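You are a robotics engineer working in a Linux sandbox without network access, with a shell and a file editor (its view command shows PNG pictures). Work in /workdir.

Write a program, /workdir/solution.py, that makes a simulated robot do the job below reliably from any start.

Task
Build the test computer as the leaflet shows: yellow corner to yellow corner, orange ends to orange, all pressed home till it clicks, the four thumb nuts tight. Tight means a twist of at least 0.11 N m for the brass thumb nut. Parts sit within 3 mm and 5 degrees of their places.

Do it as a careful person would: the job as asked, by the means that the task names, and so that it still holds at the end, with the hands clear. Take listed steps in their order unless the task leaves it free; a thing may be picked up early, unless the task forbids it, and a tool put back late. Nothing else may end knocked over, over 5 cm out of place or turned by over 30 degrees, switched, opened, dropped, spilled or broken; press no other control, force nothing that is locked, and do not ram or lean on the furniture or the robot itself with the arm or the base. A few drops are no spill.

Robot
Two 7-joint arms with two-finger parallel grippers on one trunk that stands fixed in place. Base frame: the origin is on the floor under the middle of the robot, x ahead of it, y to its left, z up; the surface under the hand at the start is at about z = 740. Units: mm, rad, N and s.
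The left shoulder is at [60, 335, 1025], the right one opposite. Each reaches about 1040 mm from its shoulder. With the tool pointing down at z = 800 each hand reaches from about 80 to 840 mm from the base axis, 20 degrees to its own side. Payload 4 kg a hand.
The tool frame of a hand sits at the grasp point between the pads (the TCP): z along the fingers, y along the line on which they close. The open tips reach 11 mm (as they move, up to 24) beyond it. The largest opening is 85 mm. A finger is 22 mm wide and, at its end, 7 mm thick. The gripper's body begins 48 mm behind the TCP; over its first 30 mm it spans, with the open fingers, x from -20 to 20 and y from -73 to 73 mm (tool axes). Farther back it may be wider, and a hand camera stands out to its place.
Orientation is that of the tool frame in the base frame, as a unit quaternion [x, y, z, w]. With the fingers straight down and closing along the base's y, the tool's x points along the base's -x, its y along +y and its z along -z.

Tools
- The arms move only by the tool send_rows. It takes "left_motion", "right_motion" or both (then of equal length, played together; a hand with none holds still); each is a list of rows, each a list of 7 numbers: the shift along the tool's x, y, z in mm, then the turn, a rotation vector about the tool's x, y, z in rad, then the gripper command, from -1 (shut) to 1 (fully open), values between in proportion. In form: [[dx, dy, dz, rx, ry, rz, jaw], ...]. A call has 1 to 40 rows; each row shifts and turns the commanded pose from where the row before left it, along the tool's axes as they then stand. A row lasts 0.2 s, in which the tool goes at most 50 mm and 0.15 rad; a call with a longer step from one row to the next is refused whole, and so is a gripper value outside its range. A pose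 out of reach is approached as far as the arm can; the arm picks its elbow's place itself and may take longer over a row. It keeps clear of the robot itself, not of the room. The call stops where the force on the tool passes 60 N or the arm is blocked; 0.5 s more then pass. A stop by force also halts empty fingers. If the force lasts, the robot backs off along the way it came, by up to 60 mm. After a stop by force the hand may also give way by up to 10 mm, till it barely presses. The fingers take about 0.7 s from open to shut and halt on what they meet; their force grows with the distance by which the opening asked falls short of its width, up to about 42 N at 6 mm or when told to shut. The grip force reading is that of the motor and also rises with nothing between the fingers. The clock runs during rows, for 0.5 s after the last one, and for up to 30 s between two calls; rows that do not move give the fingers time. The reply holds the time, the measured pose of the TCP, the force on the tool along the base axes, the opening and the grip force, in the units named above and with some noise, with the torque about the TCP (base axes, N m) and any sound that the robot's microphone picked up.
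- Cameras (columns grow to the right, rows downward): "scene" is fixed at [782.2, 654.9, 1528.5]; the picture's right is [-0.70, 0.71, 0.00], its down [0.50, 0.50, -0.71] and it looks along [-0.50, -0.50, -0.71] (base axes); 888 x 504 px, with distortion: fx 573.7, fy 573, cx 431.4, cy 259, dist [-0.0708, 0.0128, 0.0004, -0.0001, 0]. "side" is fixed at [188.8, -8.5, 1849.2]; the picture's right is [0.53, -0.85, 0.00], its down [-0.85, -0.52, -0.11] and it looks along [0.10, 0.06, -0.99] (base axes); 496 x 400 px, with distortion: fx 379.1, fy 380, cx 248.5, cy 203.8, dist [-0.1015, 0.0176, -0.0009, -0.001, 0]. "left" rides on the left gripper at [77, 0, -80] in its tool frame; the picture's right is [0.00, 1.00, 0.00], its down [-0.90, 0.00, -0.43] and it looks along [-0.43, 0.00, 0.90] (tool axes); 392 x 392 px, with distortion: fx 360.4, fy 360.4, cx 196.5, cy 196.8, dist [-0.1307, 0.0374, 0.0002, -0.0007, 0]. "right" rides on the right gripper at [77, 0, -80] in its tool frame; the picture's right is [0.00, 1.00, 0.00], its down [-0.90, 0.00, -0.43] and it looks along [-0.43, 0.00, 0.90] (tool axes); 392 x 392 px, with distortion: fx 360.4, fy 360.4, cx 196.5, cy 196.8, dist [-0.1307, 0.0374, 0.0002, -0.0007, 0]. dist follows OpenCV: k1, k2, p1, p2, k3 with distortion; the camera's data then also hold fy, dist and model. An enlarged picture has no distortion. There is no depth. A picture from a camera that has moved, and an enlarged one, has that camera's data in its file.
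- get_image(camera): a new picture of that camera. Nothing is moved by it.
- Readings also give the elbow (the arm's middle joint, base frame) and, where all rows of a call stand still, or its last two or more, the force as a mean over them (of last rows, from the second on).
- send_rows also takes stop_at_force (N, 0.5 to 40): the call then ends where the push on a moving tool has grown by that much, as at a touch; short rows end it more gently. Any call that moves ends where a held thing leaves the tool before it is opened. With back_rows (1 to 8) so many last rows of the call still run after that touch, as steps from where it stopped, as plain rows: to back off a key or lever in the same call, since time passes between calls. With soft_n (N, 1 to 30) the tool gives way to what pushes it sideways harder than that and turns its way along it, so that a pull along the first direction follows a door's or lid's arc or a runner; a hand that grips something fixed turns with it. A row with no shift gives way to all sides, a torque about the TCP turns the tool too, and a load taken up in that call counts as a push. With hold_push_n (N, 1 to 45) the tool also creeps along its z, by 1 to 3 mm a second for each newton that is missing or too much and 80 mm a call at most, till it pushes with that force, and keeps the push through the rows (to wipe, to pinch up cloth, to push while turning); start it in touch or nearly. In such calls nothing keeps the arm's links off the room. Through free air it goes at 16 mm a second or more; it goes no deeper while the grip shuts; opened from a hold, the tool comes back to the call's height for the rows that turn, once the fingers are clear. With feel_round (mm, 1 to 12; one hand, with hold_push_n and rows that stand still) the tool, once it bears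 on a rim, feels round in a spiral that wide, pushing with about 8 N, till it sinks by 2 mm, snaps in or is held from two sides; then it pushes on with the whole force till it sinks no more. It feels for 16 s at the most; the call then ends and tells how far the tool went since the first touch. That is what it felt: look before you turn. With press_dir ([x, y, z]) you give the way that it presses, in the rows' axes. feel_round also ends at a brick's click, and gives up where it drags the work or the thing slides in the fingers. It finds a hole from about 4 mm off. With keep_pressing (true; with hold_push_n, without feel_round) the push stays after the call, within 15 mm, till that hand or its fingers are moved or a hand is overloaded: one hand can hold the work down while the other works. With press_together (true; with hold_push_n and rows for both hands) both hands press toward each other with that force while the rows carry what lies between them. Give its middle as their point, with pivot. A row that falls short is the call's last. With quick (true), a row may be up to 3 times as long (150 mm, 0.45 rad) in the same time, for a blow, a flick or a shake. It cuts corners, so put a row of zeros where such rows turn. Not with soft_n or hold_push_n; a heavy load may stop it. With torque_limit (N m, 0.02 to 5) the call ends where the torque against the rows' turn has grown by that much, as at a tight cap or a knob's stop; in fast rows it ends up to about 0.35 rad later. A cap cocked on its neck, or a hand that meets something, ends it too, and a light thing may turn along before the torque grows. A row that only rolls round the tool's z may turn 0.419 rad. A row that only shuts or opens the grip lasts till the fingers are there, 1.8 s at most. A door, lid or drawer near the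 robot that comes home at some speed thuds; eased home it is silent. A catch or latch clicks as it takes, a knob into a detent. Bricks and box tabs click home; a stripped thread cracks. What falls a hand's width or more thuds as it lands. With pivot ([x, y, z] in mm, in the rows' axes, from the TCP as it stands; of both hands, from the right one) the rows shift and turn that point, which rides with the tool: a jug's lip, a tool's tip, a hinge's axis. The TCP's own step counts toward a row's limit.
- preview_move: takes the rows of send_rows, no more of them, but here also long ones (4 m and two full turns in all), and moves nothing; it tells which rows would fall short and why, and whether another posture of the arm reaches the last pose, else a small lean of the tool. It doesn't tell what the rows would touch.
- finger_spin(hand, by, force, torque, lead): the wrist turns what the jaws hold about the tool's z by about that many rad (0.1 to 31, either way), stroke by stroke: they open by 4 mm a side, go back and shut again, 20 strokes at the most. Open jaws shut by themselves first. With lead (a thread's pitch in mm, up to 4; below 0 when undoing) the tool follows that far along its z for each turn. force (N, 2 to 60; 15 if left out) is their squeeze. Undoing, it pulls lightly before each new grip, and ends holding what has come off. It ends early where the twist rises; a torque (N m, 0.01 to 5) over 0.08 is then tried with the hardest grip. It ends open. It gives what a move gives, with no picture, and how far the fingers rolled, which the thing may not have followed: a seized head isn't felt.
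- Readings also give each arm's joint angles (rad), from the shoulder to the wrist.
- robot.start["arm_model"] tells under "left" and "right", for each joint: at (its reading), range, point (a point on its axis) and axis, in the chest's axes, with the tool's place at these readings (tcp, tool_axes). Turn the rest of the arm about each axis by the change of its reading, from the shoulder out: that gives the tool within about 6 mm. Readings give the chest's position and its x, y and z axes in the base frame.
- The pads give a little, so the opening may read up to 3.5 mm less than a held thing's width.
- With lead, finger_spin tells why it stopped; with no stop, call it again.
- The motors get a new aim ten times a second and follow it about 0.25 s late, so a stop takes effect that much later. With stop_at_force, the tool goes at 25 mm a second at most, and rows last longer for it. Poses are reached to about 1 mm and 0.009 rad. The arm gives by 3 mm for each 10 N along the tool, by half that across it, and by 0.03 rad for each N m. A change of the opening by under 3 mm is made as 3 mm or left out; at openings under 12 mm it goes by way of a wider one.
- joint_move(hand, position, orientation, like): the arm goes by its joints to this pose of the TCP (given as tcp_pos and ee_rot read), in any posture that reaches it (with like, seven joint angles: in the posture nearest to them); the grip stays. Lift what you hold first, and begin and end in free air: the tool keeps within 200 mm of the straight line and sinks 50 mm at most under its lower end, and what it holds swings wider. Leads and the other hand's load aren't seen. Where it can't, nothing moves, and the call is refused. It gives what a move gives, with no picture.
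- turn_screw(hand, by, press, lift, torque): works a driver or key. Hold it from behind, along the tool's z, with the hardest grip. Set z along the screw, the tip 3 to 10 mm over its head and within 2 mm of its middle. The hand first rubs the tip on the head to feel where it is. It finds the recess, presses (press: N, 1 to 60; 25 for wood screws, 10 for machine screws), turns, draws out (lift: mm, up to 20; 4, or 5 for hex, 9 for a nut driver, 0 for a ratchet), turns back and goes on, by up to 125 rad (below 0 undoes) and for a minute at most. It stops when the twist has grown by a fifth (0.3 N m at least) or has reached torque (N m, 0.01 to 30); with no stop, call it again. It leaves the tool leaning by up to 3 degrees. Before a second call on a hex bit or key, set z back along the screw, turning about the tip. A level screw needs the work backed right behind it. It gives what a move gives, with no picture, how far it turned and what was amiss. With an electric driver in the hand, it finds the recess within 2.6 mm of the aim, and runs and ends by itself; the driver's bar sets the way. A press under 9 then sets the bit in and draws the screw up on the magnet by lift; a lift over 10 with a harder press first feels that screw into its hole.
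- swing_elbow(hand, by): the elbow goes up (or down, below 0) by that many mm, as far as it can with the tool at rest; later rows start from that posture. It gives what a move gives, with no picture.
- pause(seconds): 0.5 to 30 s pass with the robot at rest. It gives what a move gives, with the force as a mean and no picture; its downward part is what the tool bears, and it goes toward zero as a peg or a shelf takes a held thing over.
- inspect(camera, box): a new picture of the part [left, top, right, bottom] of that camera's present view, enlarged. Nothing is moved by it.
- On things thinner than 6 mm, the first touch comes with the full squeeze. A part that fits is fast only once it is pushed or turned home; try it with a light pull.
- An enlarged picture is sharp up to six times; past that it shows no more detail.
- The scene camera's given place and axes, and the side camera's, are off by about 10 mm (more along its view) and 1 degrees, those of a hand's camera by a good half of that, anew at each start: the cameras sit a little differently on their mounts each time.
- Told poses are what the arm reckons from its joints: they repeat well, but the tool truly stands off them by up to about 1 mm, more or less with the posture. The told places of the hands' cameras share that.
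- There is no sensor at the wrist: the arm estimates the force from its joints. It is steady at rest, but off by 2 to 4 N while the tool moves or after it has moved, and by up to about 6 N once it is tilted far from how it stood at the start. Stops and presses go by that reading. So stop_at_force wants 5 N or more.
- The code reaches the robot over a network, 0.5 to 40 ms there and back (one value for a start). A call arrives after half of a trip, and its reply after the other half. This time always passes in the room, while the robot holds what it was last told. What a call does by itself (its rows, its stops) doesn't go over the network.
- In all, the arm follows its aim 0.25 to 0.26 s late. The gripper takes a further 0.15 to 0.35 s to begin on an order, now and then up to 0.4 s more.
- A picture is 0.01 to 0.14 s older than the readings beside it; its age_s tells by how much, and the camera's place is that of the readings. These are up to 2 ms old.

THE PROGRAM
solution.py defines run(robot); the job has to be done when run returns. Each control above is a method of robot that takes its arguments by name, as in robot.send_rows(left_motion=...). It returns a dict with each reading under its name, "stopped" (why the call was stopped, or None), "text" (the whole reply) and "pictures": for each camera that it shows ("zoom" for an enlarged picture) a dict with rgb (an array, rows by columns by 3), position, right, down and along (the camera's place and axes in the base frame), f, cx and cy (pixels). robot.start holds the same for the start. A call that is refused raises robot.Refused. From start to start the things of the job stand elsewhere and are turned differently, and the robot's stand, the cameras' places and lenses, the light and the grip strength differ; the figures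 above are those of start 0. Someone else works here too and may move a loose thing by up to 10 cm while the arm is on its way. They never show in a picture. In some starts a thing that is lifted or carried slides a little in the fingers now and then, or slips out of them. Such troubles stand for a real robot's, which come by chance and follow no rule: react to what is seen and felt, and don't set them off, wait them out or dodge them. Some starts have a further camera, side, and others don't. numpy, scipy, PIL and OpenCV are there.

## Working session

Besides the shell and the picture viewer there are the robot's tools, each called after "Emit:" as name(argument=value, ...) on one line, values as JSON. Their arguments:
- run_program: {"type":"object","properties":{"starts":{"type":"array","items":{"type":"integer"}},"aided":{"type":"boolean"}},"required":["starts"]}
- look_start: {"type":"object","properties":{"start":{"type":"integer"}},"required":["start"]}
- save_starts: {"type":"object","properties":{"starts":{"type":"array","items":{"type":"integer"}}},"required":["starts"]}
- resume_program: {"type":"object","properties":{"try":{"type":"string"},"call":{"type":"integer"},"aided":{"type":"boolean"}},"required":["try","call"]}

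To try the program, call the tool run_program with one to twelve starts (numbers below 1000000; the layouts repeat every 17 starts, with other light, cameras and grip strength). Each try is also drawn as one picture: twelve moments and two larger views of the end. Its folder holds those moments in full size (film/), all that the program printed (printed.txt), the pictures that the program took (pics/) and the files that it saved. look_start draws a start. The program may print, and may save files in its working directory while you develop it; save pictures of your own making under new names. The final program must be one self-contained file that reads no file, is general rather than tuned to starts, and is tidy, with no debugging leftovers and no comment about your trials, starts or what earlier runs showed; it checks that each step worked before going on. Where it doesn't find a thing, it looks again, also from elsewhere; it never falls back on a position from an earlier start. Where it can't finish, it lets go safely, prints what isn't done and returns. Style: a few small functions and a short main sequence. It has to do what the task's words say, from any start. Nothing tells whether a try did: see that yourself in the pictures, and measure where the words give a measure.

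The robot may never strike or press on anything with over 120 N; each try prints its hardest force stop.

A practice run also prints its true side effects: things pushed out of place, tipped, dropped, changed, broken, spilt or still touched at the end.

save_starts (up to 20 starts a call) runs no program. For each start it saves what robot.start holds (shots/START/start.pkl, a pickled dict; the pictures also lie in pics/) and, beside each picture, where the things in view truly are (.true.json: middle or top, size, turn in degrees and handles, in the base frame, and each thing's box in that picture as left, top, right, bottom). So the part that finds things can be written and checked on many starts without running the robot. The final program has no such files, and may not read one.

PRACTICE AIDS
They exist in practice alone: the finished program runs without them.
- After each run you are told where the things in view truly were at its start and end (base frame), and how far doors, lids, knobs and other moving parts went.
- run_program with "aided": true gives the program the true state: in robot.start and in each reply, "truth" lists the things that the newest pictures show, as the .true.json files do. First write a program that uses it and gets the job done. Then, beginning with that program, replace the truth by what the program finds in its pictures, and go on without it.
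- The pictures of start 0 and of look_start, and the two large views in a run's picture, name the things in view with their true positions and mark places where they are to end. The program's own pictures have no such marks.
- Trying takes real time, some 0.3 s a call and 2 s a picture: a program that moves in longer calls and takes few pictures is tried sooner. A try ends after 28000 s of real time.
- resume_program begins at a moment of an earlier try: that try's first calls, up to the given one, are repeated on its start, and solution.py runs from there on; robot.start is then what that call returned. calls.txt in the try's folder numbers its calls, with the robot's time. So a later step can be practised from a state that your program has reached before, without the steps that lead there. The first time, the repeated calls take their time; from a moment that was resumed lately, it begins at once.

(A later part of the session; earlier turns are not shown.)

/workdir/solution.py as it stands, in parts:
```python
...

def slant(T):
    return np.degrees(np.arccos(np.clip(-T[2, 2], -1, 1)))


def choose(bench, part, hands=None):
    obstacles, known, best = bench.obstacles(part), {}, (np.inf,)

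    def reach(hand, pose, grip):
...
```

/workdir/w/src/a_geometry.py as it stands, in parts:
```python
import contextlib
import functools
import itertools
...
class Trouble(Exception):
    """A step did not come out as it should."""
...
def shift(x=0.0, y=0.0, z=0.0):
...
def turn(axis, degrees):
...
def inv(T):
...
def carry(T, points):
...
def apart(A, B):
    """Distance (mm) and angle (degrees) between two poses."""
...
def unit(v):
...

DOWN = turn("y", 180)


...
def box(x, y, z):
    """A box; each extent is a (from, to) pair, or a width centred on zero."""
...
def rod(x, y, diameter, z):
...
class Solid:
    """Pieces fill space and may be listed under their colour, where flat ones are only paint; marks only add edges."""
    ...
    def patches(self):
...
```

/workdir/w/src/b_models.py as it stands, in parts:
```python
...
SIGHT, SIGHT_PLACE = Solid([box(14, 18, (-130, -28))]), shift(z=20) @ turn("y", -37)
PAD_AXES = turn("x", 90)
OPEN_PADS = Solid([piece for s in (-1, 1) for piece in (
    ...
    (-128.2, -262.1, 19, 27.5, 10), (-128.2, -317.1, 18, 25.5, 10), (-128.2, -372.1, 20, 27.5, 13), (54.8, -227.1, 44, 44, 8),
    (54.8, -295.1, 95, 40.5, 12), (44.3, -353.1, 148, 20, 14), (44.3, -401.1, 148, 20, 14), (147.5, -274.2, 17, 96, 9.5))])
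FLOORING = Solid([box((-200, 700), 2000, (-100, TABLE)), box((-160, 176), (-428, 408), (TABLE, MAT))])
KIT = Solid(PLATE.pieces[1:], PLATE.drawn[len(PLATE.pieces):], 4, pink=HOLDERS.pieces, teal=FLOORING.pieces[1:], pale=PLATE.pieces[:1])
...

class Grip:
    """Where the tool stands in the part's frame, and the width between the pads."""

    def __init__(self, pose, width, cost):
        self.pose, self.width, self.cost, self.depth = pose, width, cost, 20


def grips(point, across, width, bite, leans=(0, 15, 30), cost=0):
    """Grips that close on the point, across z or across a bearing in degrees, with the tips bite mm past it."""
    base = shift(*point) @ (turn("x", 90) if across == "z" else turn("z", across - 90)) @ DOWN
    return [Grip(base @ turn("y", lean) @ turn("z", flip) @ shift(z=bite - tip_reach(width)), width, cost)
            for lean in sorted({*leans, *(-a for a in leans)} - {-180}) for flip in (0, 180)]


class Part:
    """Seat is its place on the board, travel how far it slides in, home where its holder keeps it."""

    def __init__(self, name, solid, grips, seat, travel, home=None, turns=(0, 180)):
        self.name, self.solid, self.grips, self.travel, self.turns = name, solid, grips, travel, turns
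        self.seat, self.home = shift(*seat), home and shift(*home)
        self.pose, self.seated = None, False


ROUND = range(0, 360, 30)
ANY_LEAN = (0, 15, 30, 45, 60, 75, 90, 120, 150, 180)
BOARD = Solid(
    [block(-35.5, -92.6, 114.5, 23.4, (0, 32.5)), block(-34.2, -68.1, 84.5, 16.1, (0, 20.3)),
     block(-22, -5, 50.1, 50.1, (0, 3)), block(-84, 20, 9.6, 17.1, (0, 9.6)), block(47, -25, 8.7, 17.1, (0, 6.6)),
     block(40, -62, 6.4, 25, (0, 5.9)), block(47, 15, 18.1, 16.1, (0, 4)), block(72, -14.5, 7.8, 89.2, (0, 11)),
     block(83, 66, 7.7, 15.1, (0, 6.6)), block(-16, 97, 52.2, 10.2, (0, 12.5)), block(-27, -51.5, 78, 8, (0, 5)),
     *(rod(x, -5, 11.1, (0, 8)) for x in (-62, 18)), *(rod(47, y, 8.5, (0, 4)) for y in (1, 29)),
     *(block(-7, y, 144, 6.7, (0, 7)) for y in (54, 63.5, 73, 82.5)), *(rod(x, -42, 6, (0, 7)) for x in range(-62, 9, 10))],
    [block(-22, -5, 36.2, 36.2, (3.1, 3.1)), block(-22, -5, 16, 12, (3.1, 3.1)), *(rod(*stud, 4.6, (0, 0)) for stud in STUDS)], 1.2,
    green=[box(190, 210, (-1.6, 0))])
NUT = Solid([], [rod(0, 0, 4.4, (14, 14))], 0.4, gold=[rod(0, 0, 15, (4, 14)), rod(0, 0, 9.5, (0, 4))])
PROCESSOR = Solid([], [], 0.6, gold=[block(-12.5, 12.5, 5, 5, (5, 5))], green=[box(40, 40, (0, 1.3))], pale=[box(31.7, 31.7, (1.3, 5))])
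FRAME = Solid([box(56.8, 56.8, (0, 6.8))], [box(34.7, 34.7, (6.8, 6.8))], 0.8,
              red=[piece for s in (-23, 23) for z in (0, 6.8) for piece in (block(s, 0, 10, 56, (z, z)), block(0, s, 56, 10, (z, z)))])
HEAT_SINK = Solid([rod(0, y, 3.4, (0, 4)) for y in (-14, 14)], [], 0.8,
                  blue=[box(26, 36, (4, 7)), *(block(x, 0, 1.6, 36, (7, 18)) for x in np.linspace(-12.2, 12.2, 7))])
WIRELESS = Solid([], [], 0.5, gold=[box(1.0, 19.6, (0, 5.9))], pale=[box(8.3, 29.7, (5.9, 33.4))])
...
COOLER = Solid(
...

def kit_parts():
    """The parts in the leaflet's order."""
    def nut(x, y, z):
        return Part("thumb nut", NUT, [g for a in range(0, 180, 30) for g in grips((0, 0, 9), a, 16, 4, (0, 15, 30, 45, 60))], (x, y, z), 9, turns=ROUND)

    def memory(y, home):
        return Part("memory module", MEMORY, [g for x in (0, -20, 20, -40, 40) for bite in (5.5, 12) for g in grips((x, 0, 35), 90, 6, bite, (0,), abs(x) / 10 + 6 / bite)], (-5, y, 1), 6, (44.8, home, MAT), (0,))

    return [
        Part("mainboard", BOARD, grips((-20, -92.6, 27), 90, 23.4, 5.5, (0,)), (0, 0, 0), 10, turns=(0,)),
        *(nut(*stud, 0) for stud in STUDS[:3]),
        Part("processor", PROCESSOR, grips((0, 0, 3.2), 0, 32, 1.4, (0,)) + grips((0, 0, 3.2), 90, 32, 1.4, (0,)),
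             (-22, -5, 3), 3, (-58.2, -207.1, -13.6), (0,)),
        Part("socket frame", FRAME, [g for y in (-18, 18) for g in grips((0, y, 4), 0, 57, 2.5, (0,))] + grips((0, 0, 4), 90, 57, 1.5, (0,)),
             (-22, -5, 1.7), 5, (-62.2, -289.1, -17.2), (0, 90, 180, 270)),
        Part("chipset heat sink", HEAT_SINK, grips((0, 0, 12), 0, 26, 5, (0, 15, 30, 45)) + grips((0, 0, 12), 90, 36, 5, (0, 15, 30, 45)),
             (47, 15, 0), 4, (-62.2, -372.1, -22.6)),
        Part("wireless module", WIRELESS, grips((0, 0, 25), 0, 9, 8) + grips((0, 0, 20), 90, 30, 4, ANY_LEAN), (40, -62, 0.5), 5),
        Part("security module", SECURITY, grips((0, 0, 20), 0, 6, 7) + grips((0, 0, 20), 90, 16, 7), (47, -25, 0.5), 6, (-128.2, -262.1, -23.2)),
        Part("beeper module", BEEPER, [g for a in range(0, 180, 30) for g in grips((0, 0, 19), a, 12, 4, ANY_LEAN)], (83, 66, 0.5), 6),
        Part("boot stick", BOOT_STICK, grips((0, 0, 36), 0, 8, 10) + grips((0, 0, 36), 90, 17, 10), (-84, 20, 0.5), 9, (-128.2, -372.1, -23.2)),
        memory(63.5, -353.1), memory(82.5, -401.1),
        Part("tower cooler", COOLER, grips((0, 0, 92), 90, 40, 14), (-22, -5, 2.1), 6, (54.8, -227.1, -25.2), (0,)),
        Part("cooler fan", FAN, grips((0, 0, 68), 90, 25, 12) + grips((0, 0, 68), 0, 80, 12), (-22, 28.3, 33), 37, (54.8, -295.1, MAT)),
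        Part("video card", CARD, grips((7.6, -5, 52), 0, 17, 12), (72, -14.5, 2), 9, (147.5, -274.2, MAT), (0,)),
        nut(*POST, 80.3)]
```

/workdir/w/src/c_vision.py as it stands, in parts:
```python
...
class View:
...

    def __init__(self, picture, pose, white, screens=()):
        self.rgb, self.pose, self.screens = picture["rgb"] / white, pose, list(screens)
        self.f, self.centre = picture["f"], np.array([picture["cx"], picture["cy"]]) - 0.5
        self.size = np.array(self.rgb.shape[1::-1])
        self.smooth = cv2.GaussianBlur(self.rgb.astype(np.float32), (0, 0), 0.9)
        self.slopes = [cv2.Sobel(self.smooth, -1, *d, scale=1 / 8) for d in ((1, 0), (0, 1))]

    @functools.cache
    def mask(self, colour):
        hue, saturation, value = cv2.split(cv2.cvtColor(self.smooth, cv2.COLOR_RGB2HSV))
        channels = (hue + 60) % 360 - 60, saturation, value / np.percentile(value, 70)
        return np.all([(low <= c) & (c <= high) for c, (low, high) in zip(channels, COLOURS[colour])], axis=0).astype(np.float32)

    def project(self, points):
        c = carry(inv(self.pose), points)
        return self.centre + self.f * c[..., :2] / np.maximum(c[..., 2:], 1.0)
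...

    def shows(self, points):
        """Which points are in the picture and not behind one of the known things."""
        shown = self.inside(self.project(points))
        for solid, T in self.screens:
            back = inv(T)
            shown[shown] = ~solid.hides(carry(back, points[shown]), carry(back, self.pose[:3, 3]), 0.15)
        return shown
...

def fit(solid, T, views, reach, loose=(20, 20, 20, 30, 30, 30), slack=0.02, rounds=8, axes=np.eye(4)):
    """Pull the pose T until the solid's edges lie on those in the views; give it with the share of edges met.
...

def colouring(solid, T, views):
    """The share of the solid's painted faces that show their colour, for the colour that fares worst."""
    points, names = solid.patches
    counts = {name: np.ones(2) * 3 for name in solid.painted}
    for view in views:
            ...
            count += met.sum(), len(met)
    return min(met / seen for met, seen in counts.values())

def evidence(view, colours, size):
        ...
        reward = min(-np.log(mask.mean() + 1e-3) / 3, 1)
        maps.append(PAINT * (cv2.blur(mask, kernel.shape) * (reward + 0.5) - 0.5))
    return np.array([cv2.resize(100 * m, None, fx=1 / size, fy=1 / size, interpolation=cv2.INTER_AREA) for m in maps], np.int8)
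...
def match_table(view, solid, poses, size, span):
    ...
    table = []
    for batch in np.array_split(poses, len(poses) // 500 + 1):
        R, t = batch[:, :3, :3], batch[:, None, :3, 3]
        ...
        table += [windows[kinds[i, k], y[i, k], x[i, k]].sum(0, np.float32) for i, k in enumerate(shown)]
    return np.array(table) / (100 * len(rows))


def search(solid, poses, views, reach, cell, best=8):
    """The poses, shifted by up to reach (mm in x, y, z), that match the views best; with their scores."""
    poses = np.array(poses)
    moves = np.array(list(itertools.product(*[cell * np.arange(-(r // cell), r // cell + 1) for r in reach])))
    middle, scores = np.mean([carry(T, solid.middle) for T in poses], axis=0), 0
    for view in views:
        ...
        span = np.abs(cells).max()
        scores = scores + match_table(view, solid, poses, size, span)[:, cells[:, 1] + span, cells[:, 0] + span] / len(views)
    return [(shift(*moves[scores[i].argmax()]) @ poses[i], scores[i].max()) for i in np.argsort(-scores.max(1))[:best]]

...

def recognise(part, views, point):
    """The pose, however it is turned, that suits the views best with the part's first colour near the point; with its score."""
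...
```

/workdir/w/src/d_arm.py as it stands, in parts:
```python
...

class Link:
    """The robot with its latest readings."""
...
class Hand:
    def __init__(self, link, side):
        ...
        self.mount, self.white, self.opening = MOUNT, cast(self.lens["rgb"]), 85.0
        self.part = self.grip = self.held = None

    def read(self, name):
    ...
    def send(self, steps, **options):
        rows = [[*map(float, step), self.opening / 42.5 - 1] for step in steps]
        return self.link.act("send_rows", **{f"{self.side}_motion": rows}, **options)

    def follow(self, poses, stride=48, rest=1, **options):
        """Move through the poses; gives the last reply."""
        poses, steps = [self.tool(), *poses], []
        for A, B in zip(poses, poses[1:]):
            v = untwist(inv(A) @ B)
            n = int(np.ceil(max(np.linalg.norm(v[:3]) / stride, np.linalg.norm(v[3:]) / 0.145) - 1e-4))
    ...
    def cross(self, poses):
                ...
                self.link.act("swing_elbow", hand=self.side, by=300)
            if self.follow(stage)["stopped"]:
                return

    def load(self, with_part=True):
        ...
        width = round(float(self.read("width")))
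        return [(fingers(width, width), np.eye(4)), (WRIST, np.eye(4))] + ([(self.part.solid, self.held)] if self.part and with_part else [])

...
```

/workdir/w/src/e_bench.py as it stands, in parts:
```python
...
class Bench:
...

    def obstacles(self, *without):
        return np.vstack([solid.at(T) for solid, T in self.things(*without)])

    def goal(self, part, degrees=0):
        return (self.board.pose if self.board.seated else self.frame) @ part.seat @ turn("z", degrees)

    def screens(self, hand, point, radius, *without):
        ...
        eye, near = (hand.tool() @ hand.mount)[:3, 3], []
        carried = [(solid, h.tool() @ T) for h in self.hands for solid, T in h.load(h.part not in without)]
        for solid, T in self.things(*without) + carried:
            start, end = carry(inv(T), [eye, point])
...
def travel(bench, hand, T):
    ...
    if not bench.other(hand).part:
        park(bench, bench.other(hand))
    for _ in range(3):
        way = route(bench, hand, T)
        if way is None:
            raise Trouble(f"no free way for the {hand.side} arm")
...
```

View /workdir/w/a.png

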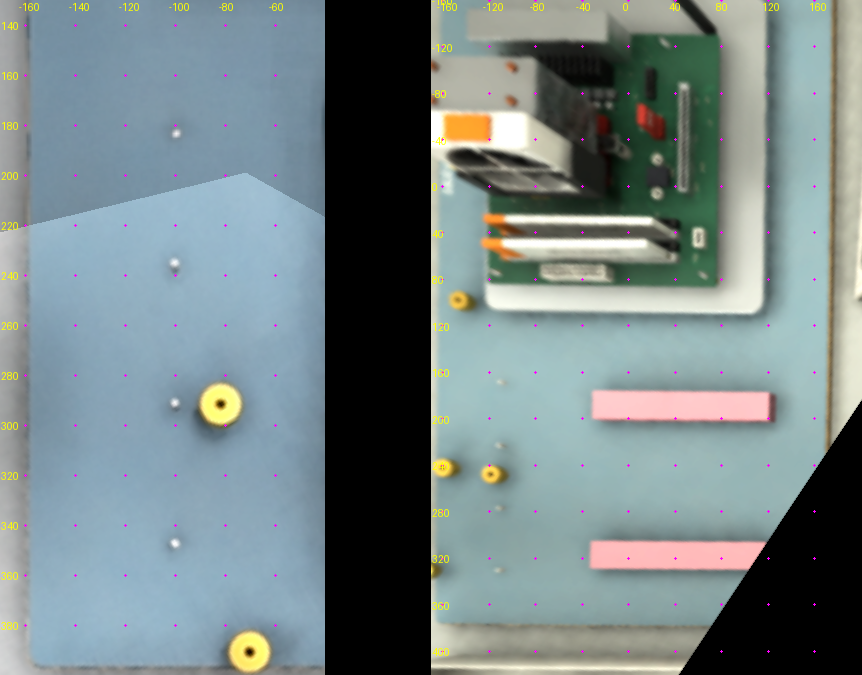

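```bash
cd /workdir; cp -r w/src w/src_v2; python3 - <<'E'
p='w/src/a_geometry.py'; s=open(p).read()
s=s.replace("import contextlib\n","import collections\nimport contextlib\n")
s=s.replace('''DOWN = turn("y", 180)
''','''def slant(T):
    """Degrees between a tool's or camera's z and straight down."""
    return np.degrees(np.arccos(np.clip(-T[2, 2], -1, 1)))


SAME, DOWN = np.eye(4), turn("y", 180)
''')
open(p,'w').write(s)

p='w/src/b_models.py'; s=open(p).read()
s=s.replace("(147.5, -274.2, 17, 96, 9.5))])","(147.5, -274.2, 17, 96, 9.5),\n    (59.8, 202.9, 152, 25, 14), (59.8, 332.9, 152, 25, 14), *((-100, y, 4, 4, 3) for y in (183, 236, 291, 347)))])")
s=s.replace("box((-160, 176), (-428, 408), (TABLE, MAT))","box((-160, 176), (-428, 397), (TABLE, MAT))")
s=s.replace('''PAD_AXES = turn''','''PALM = Solid([box(30, 60, (-70, -36))])
PAD_AXES = turn''')
i=s.index("class Grip:"); j=s.index("ROUND = range")
s=s[:i]+'''class Grip:
    """Where the tool stands in the part's frame, the width between the pads, and how little the grip is liked."""

    def __init__(self, pose, width, cost):
        self.pose, self.width, self.cost = pose, width, cost


def grips(point, across, width, bite, leans=(0,), cost=0):
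    """Grips that close on the point, across z or across a bearing in degrees, with the tips bite mm past it."""
    base = shift(*point) @ (turn("x", 90) if across == "z" else turn("z", across - 90)) @ DOWN
    return [Grip(base @ turn("y", lean) @ turn("z", flip) @ shift(z=bite - tip_reach(width)), width, cost)
            for lean in sorted({*leans, *(-a for a in leans)} - {-180}) for flip in (0, 180)]


def low_grips(z, across, width, depth, leans=(30, 38, 45, 52, 60, 75)):
    """Grips on a part that lies on its side: a pad's rounded corner, at height z of the part, ends depth mm below its axis."""
    return [Grip(shift(z=z) @ turn("z", across - 90) @ DOWN @ shift(x=side * (5 - depth)) @ turn("y", -side * lean) @ shift(x=6 * side)
                 @ turn("z", flip) @ shift(z=5 - tip_reach(width)), width, 2)
            for lean in leans for side in (-1, 1) for flip in (0, 180)]


def presses(z, x=0, y=0, opening=0, bearings=range(0, 180, 30)):
    """Poses with the fingertips on a part's top."""
    return [grip for bearing in bearings for grip in grips((x, y, z), bearing, opening, 0)]


class Part:
    """Seat is its place on the board, travel how far it slides in, home where its holder keeps it; with presses it clicks in."""

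    def __init__(self, name, solid, grips, seat, travel, home=None, turns=(0, 180), presses=()):
        self.name, self.solid, self.travel, self.turns, self.presses = name, solid, travel, turns, presses
        self.seat, self.home = shift(*seat), home and shift(*home)
        self.pose, self.last, self.seated = None, None, False
        boxes = solid.at(SAME)[solid.pieces[:, 6] == 0]
        self.grips = [grip for grip in grips if all(gaps(near.at(grip.pose), boxes).min() > 0
                                                    for near in (fingers(grip.width + 1, grip.width + 1), PALM, WRIST))]

    def lose(self):
        self.last, self.pose = self.last if self.pose is None else self.pose, None


'''+s[j:]
s=s.replace("ANY_LEAN = (0, 15, 30, 45, 60, 75, 90, 120, 150, 180)\n","ANY_LEAN = range(0, 181, 15)\n")
i=s.index("def kit_parts")
s=s[:i]+'''def kit_parts():
    """The parts in the leaflet's order."""
    def nut(x, y, z):
        held = [g for a in range(0, 180, 10) for g in grips((0, 0, 9), a, 16, 4, (0, 15, 30) * (a % 30 == 0)) + low_grips(12.5, a, 16, 6.4)
                + grips((0, 0, 7), a, 16, 0, (135,), 3)]
        return Part("thumb nut", NUT, held, (x, y, z), 9, turns=ROUND)

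    def memory(y, home):
        held = [g for x in (0, -20, 20, -40, 40) for bite in (5.5, 12) for g in grips((x, 0, 35), 90, 6, bite, cost=abs(x) / 10 + 6 / bite)]
        held += [g for x in (-45, 0, 45) for g in grips((x, 0, 17.5), "z", 35, 2.1, (0, 180))]
        return Part("memory module", MEMORY, held, (-5, y, 1.5), 6, (44.8, home, MAT), (0,), presses(35))

    def module(name, solid, thickness, width, height, seat, travel, home=None):
        held = grips((0, 0, height - 8), 0, thickness, 7, (0, 15)) + grips((0, 0, height - 8), 90, width, 7, (0, 15), 1)
        held += low_grips(height - 6, 90, width, thickness / 2 - 0.9) + low_grips(height - 6, 0, thickness, 6.5)
        held += [g for across, span in ((0, thickness), (90, width)) for g in grips((0, 0, height - 12), across, span, 3, (135,), 3)]
        return Part(name, solid, held, seat, travel, home, presses=presses(height))

    return [
        Part("mainboard", BOARD, [g for x in (-20, -5, -35) for g in grips((x, -92.6, 27), 90, 23.4, 5.5, cost=abs(x + 20) / 5)],
             (0, 0, 0), 10, (59.8, 267.9, -11.6), (0,)),
        *(nut(*stud, 0) for stud in STUDS[:3]),
        Part("processor", PROCESSOR, [g for a in (0, 90) for g in grips((0, 0, 3.2), a, 32, 1.4) + grips((0, 0, 0.6), a, 40, 3, (180,))],
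             (-22, -5, 3), 3, (-58.2, -207.1, -13.6), (0,)),
        Part("socket frame", FRAME, [g for a in (0, 90) for bite in (1.5, 2.5) for g in grips((0, 0, 4), a, 57, bite, cost=2.5 - bite)],
             (-22, -5, 0.5), 5, (-62.2, -289.1, -17.2), (0, 90, 180, 270), presses(6.8, opening=39, bearings=(0, 90))),
        Part("chipset heat sink", HEAT_SINK, grips((0, 0, 12), 0, 26, 5, ANY_LEAN) + grips((0, 0, 12), 90, 36, 5, ANY_LEAN),
             (47, 15, 0), 4, (-62.2, -372.1, -22.6), presses=presses(18)),
        module("wireless module", WIRELESS, 8.5, 29.7, 33.4, (40, -62, 0.3), 6, (-128.2, -207.1, -23.2)),
        module("security module", SECURITY, 6, 15.6, 27.7, (47, -25, 0.5), 6, (-128.2, -262.1, -23.2)),
        Part("beeper module", BEEPER, [g for a in range(0, 180, 10) for g in grips((0, 0, 19), a, 12, 4, (0, 15) * (a % 30 == 0))
                                       + low_grips(21, a, 12, 4.8) + grips((0, 0, 15), a, 12, 2.5, (135,), 3)],
             (83, 66, 0.5), 6, (-128.2, -317.1, -23.2), presses=presses(23.5)),
        module("boot stick", BOOT_STICK, 8, 16.6, 46.7, (-84, 20, 0.5), 9, (-128.2, -372.1, -23.2)),
        memory(63.5, -353.1), memory(82.5, -401.1),
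        Part("tower cooler", COOLER, grips((0, 0, 92), 90, 40, 14, (0, 15, 30)) + grips((0, -6, 90), 0, 84, 10, range(0, 91, 10))
             + [g for x in (-22, 22) for g in grips((x, 0, 90), 90, 40, 10, (30, 45, 60, 75), 2)],
             (-22, -5, 2.4), 6, (54.8, -227.1, -25.2), (0,), presses(108)),
        Part("cooler fan", FAN, grips((0, 0, 68), 0, 80, 12, (0, 15)) + low_grips(68, 0, 80, 9)
             + [g for x in (-25, 0, 25) for g in grips((x, 0, 68), 90, 25, 10, (0, 45))],
             (-22, 28.3, 33.8), 37, (54.8, -295.1, MAT), presses=presses(81.4)),
        Part("video card", CARD, [g for y in (-5, -30, 20) for g in grips((7.6, y, 52), 0, 17, 12, (0, 15, 30), abs(y + 5) / 10)]
             + [g for y in (-28, 28) for g in grips((0, y, 33.2), "z", 66.5, 6, (75, 90, 105))]
             + [g for y in (-55, -30, 35) for g in grips((10, y, 40), "z", 50, 6, (75, 90, 105))],
             (72, -14.5, 2), 9, (147.5, -274.2, MAT), (0,), presses(66.5, 0, 0)),
        nut(*POST, 79.3)]
'''
open(p,'w').write(s)

p='w/src/c_vision.py'; s=open(p).read()
s=s.replace('''        self.rgb, self.pose, self.screens = picture["rgb"] / white, pose, list(screens)
''','''        self.rgb, self.pose, self.screens, self.masks = (picture["rgb"] / white).astype(np.float32), pose, list(screens), {}
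''').replace("cv2.GaussianBlur(self.rgb.astype(np.float32), (0, 0), 0.9)","cv2.GaussianBlur(self.rgb, (0, 0), 0.9)")
s=s.replace('''    @functools.cache
    def mask(self, colour):
        hue, saturation, value = cv2.split(cv2.cvtColor(self.smooth, cv2.COLOR_RGB2HSV))
        channels = (hue + 60) % 360 - 60, saturation, value / np.percentile(value, 70)
        return np.all([(low <= c) & (c <= high) for c, (low, high) in zip(channels, COLOURS[colour])], axis=0).astype(np.float32)
''','''    def mask(self, colour):
        if not self.masks:
            hue, saturation, value = cv2.split(cv2.cvtColor(self.smooth, cv2.COLOR_RGB2HSV))
            channels = (hue + 60) % 360 - 60, saturation, value / np.percentile(value, 70)
            self.masks = {name: np.all([(low <= c) & (c <= high) for c, (low, high) in zip(channels, ranges)], axis=0) for name, ranges in COLOURS.items()}
        return self.masks[colour]
''')
s=s.replace('''    def shows(self, points):
        """Which points are in the picture and not behind one of the known things."""
        shown = self.inside(self.project(points))
        for solid, T in self.screens:
            back = inv(T)
            shown[shown] = ~solid.hides(carry(back, points[shown]), carry(back, self.pose[:3, 3]), 0.15)''','''    def shows(self, points, grow=0.15):
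        """Which points are in the picture and not behind one of the known things."""
        shown = self.inside(self.project(points))
        for solid, T in self.screens:
            back = inv(T)
            shown[shown] = ~solid.hides(carry(back, points[shown]), carry(back, self.pose[:3, 3]), grow)''')
s=s.replace("cv2.blur(mask, kernel.shape)","cv2.blur(mask.astype(np.float32), kernel.shape)")
s=s.replace("rounds=8, axes=np.eye(4)):","rounds=12, axes=SAME):")
s=s.replace('''def colouring(solid, T, views):
    """The share of the solid's painted faces that show their colour, for the colour that fares worst."""
    points, names = solid.patches
    counts = {name: np.ones(2) * 3 for name in solid.painted}''','''def colouring(solid, T, views, cue=None):
    """A factor of up to 1 for how the worst of the solid's colours shows in the views; the cue must be in sight."""
    points, names = solid.patches
    counts = {name: np.array([3.0 * (name != cue), 3]) for name in solid.painted}''')
s=s.replace("    return min(met / seen for met, seen in counts.values())","    return min([1, *(0.4 + met / seen for met, seen in counts.values())])")
s=s.replace("np.array_split(poses, len(poses) // 500 + 1)","np.array_split(poses, len(poses) // 200 + 1)")
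s=s.replace('''def search(solid, poses, views, reach, cell, best=8):
    """The poses, shifted by up to reach (mm in x, y, z), that match the views best; with their scores."""''','''def search(solid, poses, views, reach, cell, best=1, axes=SAME):
    """The poses, shifted by up to reach (mm along each of the axes), that match the views best."""''')
s=s.replace("for r in reach])))\n    middle, scores","for r in reach]))) @ axes[:3, :3].T\n    middle, scores")
s=s.replace('''        scores = scores + match_table(view, solid, poses, size, span)[:, cells[:, 1] + span, cells[:, 0] + span] / len(views)
    return [(shift(*moves[scores[i].argmax()]) @ poses[i], scores[i].max()) for i in np.argsort(-scores.max(1))[:best]]''','''        scores += match_table(view, solid, poses, size, span)[:, cells[:, 1] + span, cells[:, 0] + span]
    return [shift(*moves[scores[i].argmax()]) @ poses[i] for i in np.argsort(-scores.max(1))[:best]]''')
s=s.replace("    return np.array(table) / (100 * len(rows))","    return np.array(table)")
i=s.index("def recognise(")
s=s[:i]+'''def recognise(part, views, clue):
    """The pose, however it is turned, in which the part lies with the clue's colour on the clue's ray; with its score."""
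    solid, fits, turns = part.solid, [], attitudes(360 // len(part.turns))
    cell, anchor = solid.radius / 9, solid.patches[0][solid.patches[1] == clue.colour].mean(0)
    heights = -((solid.corners - anchor) @ turns[:, 2, :3].T).min(0)
    poses = np.array([shift(*clue.spot + clue.rise * height) @ R for R, height in zip(turns, heights)]) @ shift(*-anchor)
    for reach, step, distinct in ((6 + 4 * cell, cell, 22), (3 * cell, cell / 2, 9), (2 * cell, cell / 2, 5)):
        guesses = []
        for T in search(solid, poses, views, (reach, reach, min(reach, 12 + step)), step, 60):
            if len(guesses) < 8 and all(apart(T, other @ turn("z", degrees))[1] > distinct for other in guesses for degrees in part.turns):
                guesses.append(T)
        for T in guesses:
            T, score = fit(solid, T, views, 1.5 * step, slack=0.6)
            fits.append((T, score * colouring(solid, T, views, clue.colour)))
        T, score = max(fits, key=lambda found: found[1])
        poses = T @ shift(*solid.middle) @ WOBBLES @ shift(*-solid.middle)
    return T, score
'''
open(p,'w').write(s)

p='w/src/d_arm.py'; s=open(p).read()
s=s.replace('''        self.part = self.grip = self.held = None
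''','''        self.part = self.move = self.held = None
''')
s=s.replace('''        rows = [[*map(float, step), self.opening / 42.5 - 1] for step in steps]
        return self.link.act("send_rows", **{f"{self.side}_motion": rows}, **options)
''','''        rows = [[*map(float, step), self.opening / 42.5 - 1] for step in steps]
        reply = self.link.act("send_rows", **{f"{self.side}_motion": rows}, **options)
        if self.part and self.read("width") < 1.5:
            part, self.part = self.part, None
            part.last = self.tool() @ self.held
            raise Trouble(f"the {part.name} has left the fingers")
        return reply
''')
s=s.replace('''            if self.follow(stage)["stopped"]:
                return
''','''            stopped = self.follow(stage)["stopped"]
            if stopped:
                self.follow([], rest=4)
                raise Trouble(f"the {self.side} arm was stopped: {stopped}")
''')
s=s.replace('''        return [(fingers(width, width), np.eye(4)), (WRIST, np.eye(4))] +''','''        return bare(width, width) +''')
s=s.replace('''class Link:''','''def bare(narrow, wide):
    """The solids of an empty gripper, with their poses in the tool's frame."""
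    return [(fingers(narrow, wide), SAME), (WRIST, SAME)]


class Link:''')
open(p,'w').write(s)

p='w/src/e_bench.py'; s=open(p).read()
s=s.replace("np.eye(4)","SAME")
s=s.replace('''    def goal(self, part, degrees=0):
        return (self.board.pose if self.board.seated else self.frame) @ part.seat @ turn("z", degrees)
''','''    def goals(self, part):
        return [(self.board.pose if self.board.seated else self.frame) @ part.seat @ turn("z", degrees) for degrees in part.turns]

    def goal(self, part, near):
        return min(self.goals(part), key=lambda goal: apart(goal, near)[1])
''')
s=s.replace('''        park(bench, bench.other(hand))
    for _''','''        park(bench, bench.other(hand))
    if room(hand, T, bench.other(hand).boxes(), hand.load(), own=0) < 2:
        raise Trouble("the other arm is in the way")
    for _''')
open(p,'w').write(s)
E
cat > w/src/f_find.py <<'E'


# ---------------------------------------------------------------- finding things

SEEN, RECOGNISED = 0.28, 0.36
STATIONS = [(x, y, MAT) for x in (-110, 130) for y in (-330, -110, 110, 330)]
Clue = collections.namedtuple("Clue", "area colour spot rise")


def fit_mount(hand):
    """How the camera sits on the gripper, from the look of the open fingers; with the score of that fit."""
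    views = [hand.look(carry(hand.tool(), (4, side * 45, -6)), 26) for side in (-1, 1)]
    for view in views:
        view.pose = SAME
    found = [inv(MOUNT) @ PAD_AXES]
    for depth, reach, cell in ((24, 12, 0.8), (4, 2, 0.4)):
        found = search(OPEN_PADS, [shift(z=d) @ found[0] for d in np.linspace(-depth, depth, 25)], views, (reach, reach, 0), cell, 3)
    T, score = max((fit(OPEN_PADS, T, views, 1, (10, 10, 10, 2, 2, 2), 0.001, 16) for T in found), key=lambda found: found[1])
    return PAD_AXES @ inv(T), score


def calibrate(hand):
    """Roll the hand till its fingers stand out from what is behind them, and learn the camera's place."""
    q, fits = hand.read("joint angles"), []
    hand.follow([], rest=3)
    for roll in np.sign(q[6]) * np.array([1.6, 0.6, -0.4, -1.4, -2.4]):
        fits.append(fit_mount(hand))
        if fits[-1][1] > 0.44:
            break
        hand.follow([hand.arm.forward(np.r_[q[:6], roll])[0]], rest=3)
    hand.mount, score = max(fits, key=lambda found: found[1])
    if score < SEEN:
        raise Trouble(f"the {hand.side} camera does not show its fingers")


def visit(bench, point, distance, bearings, slants, without):
    """Take a camera to a free viewpoint with the point in sight; gives that hand and the bearing it looks toward."""
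    obstacles, options = bench.obstacles(), []
    for hand, (rank, degrees), bearing in itertools.product(bench.hands, enumerate(slants), bearings):
        T = viewpoint(point, distance, bearing, degrees)
        q = None if hand.part else hand.arm.solve(T)
        if q is not None:
            options.append((rank + np.abs(q - hand.read("joint angles")).max() + (hand is not bench.active), hand, bearing, T, q))
    screens = [(solid, inv(P)) for solid, P in bench.things(*without) if solid not in (UNSEEN, FLOORING, *without)]
    for _, hand, bearing, T, q in sorted(options, key=lambda option: option[0]):
        eye = (T @ hand.mount)[:3, 3]
        hidden = any(solid.hides(*carry(back, [[point + 12 * unit(eye - point)], [eye]]), 2)[0] for solid, back in screens)
        if not hidden and room(hand, T, obstacles, bare(0, 85), q) > 12:
            with contextlib.suppress(Trouble):
                hand.opening = 85
                travel(bench, hand, T)
                hand.follow([])
                return hand, bearing
    return None, None


def survey(bench, point, radius, count, *without, slants=(35, 45, 25, 12), bearings=ROUND):
    """Views of a ball round the point from up to count different sides."""
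    views = []
    for _ in range(count):
        hand, bearing = visit(bench, point, min(230 + radius, 380), bearings, slants, without)
        if hand is None:
            break
        views.append(bench.look(hand, point, radius, *without))
        bearings = [other for other in bearings if abs((other - bearing + 180) % 360 - 180) > 59]
    return views


def refit(bench, hand, solid, T, loose, reach=1.5, without=(), axes=SAME, focus=None):
    """Look at a solid that is within reach mm of T; gives its fitted pose and the score of the fit."""
    point, radius = focus or (carry(T, solid.middle), solid.radius + reach + 3)
    view = bench.look(hand, point, radius, *without)
    if axes is SAME and slant(view.pose) > 55:
        axes = view.pose
    if reach > 2:
        T = search(solid, [T], [view], (reach, reach, 0), max(reach / 8, 0.4), axes=axes)[0]
    return fit(solid, T, [view], min(reach, 2), loose, axes=axes)


def find_kit(bench):
    """Spot the mat with its holders in a whole picture, then measure the plate from close by."""
    tiles = [shift(x, y, 740 - TABLE) @ turn("z", a) for x in range(240, 720, 70) for y in range(-560, 500, 70) for a in range(-24, 25, 4)]
    for camera, first in sorted(bench.link.robot.start["pictures"].items(), key=lambda item: item[0] != "scene"):
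        picture = bench.link.robot.inspect(camera=camera, box=[0, 0, *first["rgb"].shape[1::-1]])["pictures"]["zoom"]
        pose = shift(*picture["position"])
        pose[:3, :3] = np.c_[picture["right"], picture["down"], picture["along"]]
        bench.frame = T = search(KIT, tiles, [View(picture, pose, cast(picture["rgb"]))], (40, 40, 0), 10)[0]
        views = survey(bench, carry(T, (10, -12, -14)), 200, 3, PLATE, HOLDERS)
        for reach, cell in ((100, 5), (10, 1.5)) if views else ():
            T = search(PLATE, [T @ turn("z", cell * k / 2) for k in range(-3, 4)], views, (reach, reach, reach / 3), cell)[0]
        bench.frame, score = fit(PLATE, T, views, 2, (20, 20, 20, 0.001, 0.001, 5), 0.5)
        if score > SEEN:
            return
    raise Trouble("the test frame was not found")


def confirm(bench, part):
    """Look closely whether the part is where it is thought to be; if not, it counts as lost."""
    solid, score = part.solid, 0
    views = survey(bench, carry(part.pose, solid.middle), solid.radius + 12, 2, part)
    if views:
        T = search(solid, [part.pose @ turn("z", degrees) for degrees in (-3, 0, 3)], views, (5, 5, 0), solid.radius / 50 + 0.3)[0]
        T, score = fit(solid, T, views, 1.5, (5, 5, 0.2, 3, 3, 5), 0.6)
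        score *= colouring(solid, T, views)
    if score > RECOGNISED:
        part.pose = T
    else:
        part.lose()


def clues(bench, view, parts):
    """Patches of the parts' colours that no known thing accounts for, the largest first."""
    open_ground = (FLOORING, HOLDERS, BOARD, PLATE) if bench.board.seated else (FLOORING, HOLDERS)
    view.screens = [(solid, T) for solid, T in bench.things() + bench.carried() if solid not in (WRIST, *open_ground)]
    floor, eye, found = bench.frame[2, 3] + MAT - 4, view.pose[:3, 3], []
    scale = view.f * np.cos(np.radians(slant(view.pose))) / (eye[2] - floor)
    for colour in {colour for part in parts for colour in part.solid.painted} - {"pale"}:
        mask = view.mask(colour).astype(np.uint8)
        rows, columns = np.nonzero(mask)
        mask[rows, columns] = view.shows(view.on_level(np.c_[columns, rows], floor), 3)
        mask = cv2.morphologyEx(mask, cv2.MORPH_OPEN, np.ones((int(2.5 * scale) + 1,) * 2, np.uint8))
        _, _, stats, centres = cv2.connectedComponentsWithStats(mask)
        for area, centre in zip(stats[1:, 4] / scale ** 2, centres[1:]):
            spot = view.on_level(centre, bench.frame[2, 3] + 4)
            if not (bench.board.seated and np.all(np.abs(carry(inv(bench.frame), spot)[:2]) < (95, 105))):
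                spot = view.on_level(centre, floor)
            found.append(Clue(area, colour, spot, (eye - spot) / (eye - spot)[2]))
    return sorted(found, key=lambda clue: -clue.area)


def suspects(parts, clue):
    """One missing part of each kind that could show as this clue."""
    return list({part.solid: part for part in reversed(parts) if part.pose is None and clue.colour in part.solid.painted
                 and 20 + part.solid.radius ** 2 / 60 < clue.area < 4 * part.solid.radius ** 2}.values())


def examine(bench, parts, clue):
    radius = max(part.solid.radius for part in parts)
    views = survey(bench, clue.spot + clue.rise * radius / 2, 12 + 1.6 * radius, 3)
    if len(views) > 1:
        T, score, part = max(((*recognise(part, views, clue), part) for part in parts), key=lambda found: found[1])
        if score > RECOGNISED:
            part.pose = T


def locate(bench, parts, rounds=3):
    """Search the bench for the missing parts: first where they last were, and each round from other sides."""
    for slants, bearings in (((8, 20, 32), ROUND), ((30, 20, 40), range(-30, 91, 30)), ((30, 20, 40), range(150, 331, 30)))[:rounds]:
        places, tried = [carry(bench.frame, station) for station in STATIONS], []
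        hints = [np.r_[carry(part.last, part.solid.middle)[:2], places[0][2]] for part in parts if part.pose is None and part.last is not None]
        place = None
        while (hints or places) and any(part.pose is None for part in parts):
            place = hints.pop() if hints else places.pop(np.argmin([np.linalg.norm(other - (other if place is None else place)) for other in places]))
            for view in survey(bench, place, 200, 1, BOARD, PLATE, HOLDERS, slants=slants, bearings=bearings):
                own = bench.carried()
                while fresh := [clue for clue in clues(bench, view, own, parts) if suspects(parts, clue)
                                and all(np.linalg.norm(clue.spot - other.spot) > 12 for other in tried)]:
                    tried.append(fresh[0])
                    examine(bench, suspects(parts, fresh[0]), fresh[0])


def take_stock(bench):
    """Find all the parts, the tall ones first, so that the hands keep clear of them."""
    for part in bench.parts:
        part.pose = None if part.home is None else bench.frame @ part.home
    for large in (True, False):
        group = [part for part in bench.parts if (part.solid.radius > 50) == large]
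        for part in group:
            if part.pose is not None:
                confirm(bench, part)
        locate(bench, group)
E
python3 - <<'E'
p='/workdir/w/src/f_find.py'; s=open(p).read()
s=s.replace("def clues(bench, view, parts):","def clues(bench, view, own, parts):").replace("bench.things() + bench.carried() if solid not in (WRIST","bench.things() + own if solid not in (WRIST")
open(p,'w').write(s)
p='/workdir/w/src/e_bench.py'; s=open(p).read()
s=s.replace('''        carried = [(solid, h.tool() @ T) for h in self.hands for solid, T in h.load(h.part not in without)]
        for solid, T in self.things(*without) + carried:''','''        for solid, T in self.things(*without) + self.carried(*without):''')
s=s.replace('''    def obstacles(''','''    def carried(self, *without):
        return [(solid, hand.tool() @ T) for hand in self.hands for solid, T in hand.load(hand.part not in without)]

    def obstacles(''')
open(p,'w').write(s)
E
cat > w/src/g_plan.py <<'E'


# ---------------------------------------------------------------- choosing grips

Move = collections.namedtuple("Move", "cost hand grip opening goal release")


def access(hand, T, width, obstacles):
    """The opening with which the hand can take or leave a thing of that width at T, and what the tightness costs."""
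    if room(hand, T, obstacles, bare(width, width)) < 0.5 or any(hand.arm.solve(P) is None for P in (shift(z=40) @ T, T @ shift(z=-50))):
        return None
    q, best = hand.arm.solve(T), None
    hidden = min(gaps(SIGHT.at(T @ shift(z=-back) @ SIGHT_PLACE), obstacles)[0] for back in (5, 25)) < 0
    for play in (7, 4.5, 3, 2):
        opening = min(width + 2 * play, 85)
        gap = min(room(hand, T @ shift(z=-back), obstacles, bare(width, opening), q) for back in (0, 20, 45))
        cost = 3 * hidden + max(slant(T @ SIGHT_PLACE) - 45, 0) / 15 + 2 / max(gap, 0.01) + 12 / (opening - width)
        if gap > 0.5 and (best is None or cost < best[1]):
            best = opening, cost
    return best


def steady_attitudes(solid):
    """Those of the solid's square attitudes in which it stays put on a flat top."""
    weights = solid.pieces[:, 3:6].prod(1)
    for R in (SAME, turn("x", 90), turn("x", -90), turn("y", 90), turn("y", -90)):
        corners = carry(R, solid.corners - weights @ solid.pieces[:, :3] / weights.sum())
        feet = corners[corners[:, 2] < corners[:, 2].min() + 1]
        if min(*-feet[:, :2].min(0), *feet[:, :2].max(0)) > -0.2 * feet[0, 2]:
            yield R


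class Planner:
    """Ways to bring one part to its place: at once, after laying it down anew, or by passing it to the other hand."""

    def __init__(self, bench, part):
        self.bench, self.part, self.obstacles, self.known = bench, part, bench.obstacles(part), {}

    def reach(self, hand, pose, grip):
        key = hand.side, grip.width, *np.round(pose @ grip.pose, 2).ravel()
        if key not in self.known:
            self.known[key] = access(hand, pose @ grip.pose, grip.width, self.obstacles)
        return self.known[key]

    def moves(self, start, goals, grips, care=20):
        """Moves with one grip from start to one of the goals, the less leaning ones first."""
        options = [(grip.cost + (lean / 40) ** 2 + (slant(goal @ grip.pose) / care) ** 2, grip, goal)
                   for grip in grips if (lean := slant(start @ grip.pose)) < 66 for goal in goals if slant(goal @ grip.pose) < 81]
        for (cost, grip, goal), hand in itertools.product(sorted(options, key=lambda option: option[0]), self.bench.hands):
            take = self.reach(hand, start, grip)
            leave = take and self.reach(hand, goal, grip)
            if leave:
                q = [hand.read("joint angles"), hand.arm.solve(start @ grip.pose), hand.arm.solve(goal @ grip.pose)]
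                yield Move(cost + take[1] + leave[1] + np.abs(np.diff(q, axis=0)).max(1).sum() / 6, hand, grip, take[0], goal, leave[0])

    def best(self, start, goals, grips=None, care=20):
        return min(itertools.islice(self.moves(start, goals, grips or self.part.grips, care), 24), key=lambda move: move.cost, default=None)

    def rests(self, like):
        """Poses on free parts of the mat, steady or in the attitude of the given pose."""
        solid, frame = self.part.solid, self.bench.frame
        clutter = np.vstack([other.at(T) for other, T in self.bench.things(self.part) if other is not FLOORING])
        spots = Solid([rod(x, y, 1, (MAT, MAT + 30)) for x in range(-120, 140, 20) for y in range(-380, 380, 20)]).at(frame)
        free = gaps(spots, clutter)
        while free.max() > solid.radius + 12:
            spot = spots[free.argmax(), :3]
            free[np.linalg.norm(spots[:, :3] - spot, axis=1) < 90] = 0
            for R, yaw in itertools.product([shift(*-like[:3, 3]) @ like, *steady_attitudes(solid)], range(0, 360, 45)):
                T = turn("z", yaw) @ R @ shift(*-solid.middle)
                yield shift(*spot[:2], frame[2, 3] + MAT + 2 - carry(T, solid.corners)[:, 2].min()) @ T

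    def detours(self):
        for rest in self.rests(self.part.pose):
            first = self.best(self.part.pose, [rest], care=40)
            second = first and self.best(rest, self.bench.goals(self.part))
            if second:
                yield first._replace(cost=first.cost + second.cost)

    def meeting(self, first, second):
        """A pose of the part in which both hands reach their grips, clear of each other; or None."""
        moves = first, second
        hands = [np.vstack([solid.at(move.grip.pose @ shift(z=-back)) for solid, _ in bare(move.grip.width, min(move.grip.width + 14, 85)) for back in (0, 25, 50)])
                 for move in moves]
        if gaps(*hands).min() < 4:
            return None
        poses = shift(450, 0, 1000) @ attitudes(360)[::5] @ shift(*-self.part.solid.middle)
        strain = sum((((poses @ move.grip.pose @ shift(z=-310))[:, :3, 3] - move.hand.arm.shoulder - (330, 0, 150)) ** 2).sum(1) for move in moves)
        for pose in poses[np.argsort(strain)[:100]]:
            if all(self.reach(move.hand, pose, move.grip) for move in moves):
                limbs = [move.hand.arm.limbs(move.hand.arm.solve(pose @ move.grip.pose)) for move in moves]
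                if gaps(*limbs).min() > 30:
                    return pose
        return None

    def handover(self):
        pose = self.part.pose
        takes = list(itertools.islice(self.moves(pose, [pose], self.part.grips, 90), 24))
        leaves = [move for goal in self.bench.goals(self.part) for move in itertools.islice(self.moves(goal, [goal], self.part.grips), 24)]
        for first, second in sorted(itertools.product(takes, leaves), key=lambda pair: pair[0].cost + pair[1].cost):
            meeting = None if first.hand is second.hand else self.meeting(first, second)
            if meeting is not None:
                return [move._replace(**{which: min(move.grip.width + 14, 85)}) for move, which in ((first._replace(goal=meeting), "release"), (second, "opening"))]
        raise Trouble(f"no way was found to get hold of the {self.part.name}")

    def plan(self):
        """The moves to make next, and whether they end over the part's place."""
        direct = self.best(self.part.pose, self.bench.goals(self.part))
        if direct and direct.cost < 24:
            return [direct], True
        detour = min(itertools.islice(self.detours(), 8), key=lambda move: move.cost, default=None)
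        if direct and not (detour and detour.cost < direct.cost + 6):
            return [direct], True
        return ([detour], False) if detour else (self.handover(), True)
E
cat > w/t16.py <<'E'
exec(open('/workdir/w/off.py').read())
t0=time.time(); P=kit_parts(); print(time.time()-t0,[(p.name[:8],len(p.grips)) for p in P])
for g in P[15].grips+P[13].grips[::4]+P[14].grips[::4]: print(g.width,np.round(g.pose[:3,3]),np.round(g.pose[:3,2],2))
for p in P: print(p.name,len(list(steady_attitudes(p.solid))),round(p.solid.radius),end='; ')
E
python3 w/t16.py
```

```text
1.0702199935913086 [('mainboar', 6), ('thumb nu', 564), ('thumb nu', 564), ('thumb nu', 564), ('processo', 8), ('socket f', 8), ('chipset ', 96), ('wireless', 68), ('security', 68), ('beeper m', 540), ('boot sti', 68), ('memory m', 32), ('memory m', 32), ('tower co', 72), ('cooler f', 48), ('video ca', 72), ('thumb nu', 564)]
17 [ 8.  1. 63.] [ 0.   -0.5  -0.87]
17 [ 8.  1. 63.] [ 0.   -0.5  -0.87]
17 [ 8. -2. 64.] [ 0.   -0.26 -0.97]
17 [ 8. -2. 64.] [ 0.   -0.26 -0.97]
17 [ 8. -5. 64.] [ 0. -0. -1.]
17 [ 8. -5. 64.] [ 0. -0. -1.]
17 [ 8. -8. 64.] [-0.    0.26 -0.97]
17 [ 8. -8. 64.] [-0.    0.26 -0.97]
17 [  8. -11.  63.] [-0.    0.5  -0.87]
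17 [  8. -11.  63.] [-0.    0.5  -0.87]
17 [  8. -24.  63.] [ 0.   -0.5  -0.87]
17 [  8. -24.  63.] [ 0.   -0.5  -0.87]
17 [  8. -27.  64.] [ 0.   -0.26 -0.97]
17 [  8. -27.  64.] [ 0.   -0.26 -0.97]
17 [  8. -30.  64.] [ 0. -0. -1.]
17 [  8. -30.  64.] [ 0. -0. -1.]
17 [  8. -33.  64.] [-0.    0.26 -0.97]
17 [  8. -33.  64.] [-0.    0.26 -0.97]
17 [  8. -36.  63.] [-0.    0.5  -0.87]
17 [  8. -36.  63.] [-0.    0.5  -0.87]
17 [ 8. 26. 63.] [ 0.   -0.5  -0.87]
17 [ 8. 26. 63.] [ 0.   -0.5  -0.87]
17 [ 8. 23. 64.] [ 0.   -0.26 -0.97]
17 [ 8. 23. 64.] [ 0.   -0.26 -0.97]
17 [ 8. 20. 64.] [ 0. -0. -1.]
17 [ 8. 20. 64.] [ 0. -0. -1.]
17 [ 8. 17. 64.] [-0.    0.26 -0.97]
17 [ 8. 17. 64.] [-0.    0.26 -0.97]
17 [ 8. 14. 63.] [-0.    0.5  -0.87]
17 [ 8. 14. 63.] [-0.    0.5  -0.87]
66.5 [-11. -25.  33.] [ 0.97 -0.26  0.  ]
66.5 [-11. -25.  33.] [ 0.97 -0.26  0.  ]
66.5 [-11. -28.  33.] [ 1. -0.  0.]
66.5 [-11. -28.  33.] [ 1. -0.  0.]
66.5 [-11. -31.  33.] [ 0.97  0.26 -0.  ]
66.5 [-11. -31.  33.] [ 0.97  0.26 -0.  ]
66.5 [ 11. -31.  33.] [-0.97  0.26 -0.  ]
66.5 [ 11. -31.  33.] [-0.97  0.26 -0.  ]
66.5 [ 11. -28.  33.] [-1.  0. -0.]
66.5 [ 11. -28.  33.] [-1.  0. -0.]
66.5 [ 11. -25.  33.] [-0.97 -0.26  0.  ]
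66.5 [ 11. -25.  33.] [-0.97 -0.26  0.  ]
66.5 [-11.  31.  33.] [ 0.97 -0.26  0.  ]
66.5 [-11.  31.  33.] [ 0.97 -0.26  0.  ]
66.5 [-11.  28.  33.] [ 1. -0.  0.]
66.5 [-11.  28.  33.] [ 1. -0.  0.]
66.5 [-11.  25.  33.] [ 0.97  0.26 -0.  ]
66.5 [-11.  25.  33.] [ 0.97  0.26 -0.  ]
66.5 [11. 25. 33.] [-0.97  0.26 -0.  ]
66.5 [11. 25. 33.] [-0.97  0.26 -0.  ]
66.5 [11. 28. 33.] [-1.  0. -0.]
66.5 [11. 28. 33.] [-1.  0. -0.]
66.5 [11. 31. 33.] [-0.97 -0.26  0.  ]
66.5 [11. 31. 33.] [-0.97 -0.26  0.  ]
50 [ 25. -59.  40.] [-0.97  0.26 -0.  ]
50 [ 25. -59.  40.] [-0.97  0.26 -0.  ]
50 [ 25. -55.  40.] [-1.  0. -0.]
50 [ 25. -55.  40.] [-1.  0. -0.]
50 [ 25. -51.  40.] [-0.97 -0.26  0.  ]
50 [ 25. -51.  40.] [-0.97 -0.26  0.  ]
50 [ 25. -34.  40.] [-0.97  0.26 -0.  ]
50 [ 25. -34.  40.] [-0.97  0.26 -0.  ]
50 [ 25. -30.  40.] [-1.  0. -0.]
50 [ 25. -30.  40.] [-1.  0. -0.]
50 [ 25. -26.  40.] [-0.97 -0.26  0.  ]
50 [ 25. -26.  40.] [-0.97 -0.26  0.  ]
50 [25. 31. 40.] [-0.97  0.26 -0.  ]
50 [25. 31. 40.] [-0.97  0.26 -0.  ]
50 [25. 35. 40.] [-1.  0. -0.]
50 [25. 35. 40.] [-1.  0. -0.]
50 [25. 39. 40.] [-0.97 -0.26  0.  ]
50 [25. 39. 40.] [-0.97 -0.26  0.  ]
40 [-4.  0. 99.] [ 0.5   0.   -0.87]
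40 [ -0.   0. 101.] [ 0.  0. -1.]
40 [ 4.  0. 99.] [-0.5   0.   -0.87]
84 [-0. -5. 90.] [ 0.   -0.98 -0.17]
84 [-0. -5. 91.] [ 0.   -0.87 -0.5 ]
84 [-0. -5. 91.] [ 0.   -0.64 -0.77]
84 [-0. -5. 91.] [ 0.   -0.34 -0.94]
84 [-0. -6. 91.] [ 0. -0. -1.]
84 [ 0. -7. 91.] [-0.    0.34 -0.94]
84 [ 0. -7. 91.] [-0.    0.64 -0.77]
84 [ 0. -7. 91.] [-0.    0.87 -0.5 ]
84 [ 0. -7. 90.] [-0.    0.98 -0.17]
40 [-34.   0.  93.] [ 0.97  0.   -0.26]
40 [-31.   0.  99.] [ 0.71  0.   -0.71]
40 [-16.   0. 101.] [-0.5   0.   -0.87]
40 [13.  0. 99.] [ 0.71  0.   -0.71]
40 [ 28.   0. 101.] [-0.5   0.   -0.87]
40 [33.  0. 96.] [-0.87  0.   -0.5 ]
80 [-0.  0. 69.] [ 0.   -0.26 -0.97]
80 [ 0. -0. 69.] [-0.    0.26 -0.97]
80 [-0.  5. 72.] [ 0.   -0.5  -0.87]
80 [-0.  6. 71.] [ 0.   -0.62 -0.79]
80 [-0.  6. 69.] [ 0.   -0.71 -0.71]
80 [-0.  6. 68.] [ 0.   -0.79 -0.62]
80 [-0.  6. 67.] [ 0.   -0.87 -0.5 ]
80 [-0.  5. 64.] [ 0.   -0.97 -0.26]
25 [-25.   0.  82.] [ 0.  0. -1.]
25 [-10.   0.  78.] [ 0.71  0.   -0.71]
25 [10.  0. 78.] [-0.71  0.   -0.71]
25 [25.  0. 82.] [ 0.  0. -1.]
mainboard 1 143; thumb nut 5 13; thumb nut 5 13; thumb nut 5 13; processor 1 28; socket frame 1 40; chipset heat sink 4 24; wireless module 4 23; security module 4 16; beeper module 4 14; boot stick 4 25; memory module 2 69; memory module 2 69; tower cooler 1 76; cooler fan 5 58; video card 1 94; thumb nut 5 13; 
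```

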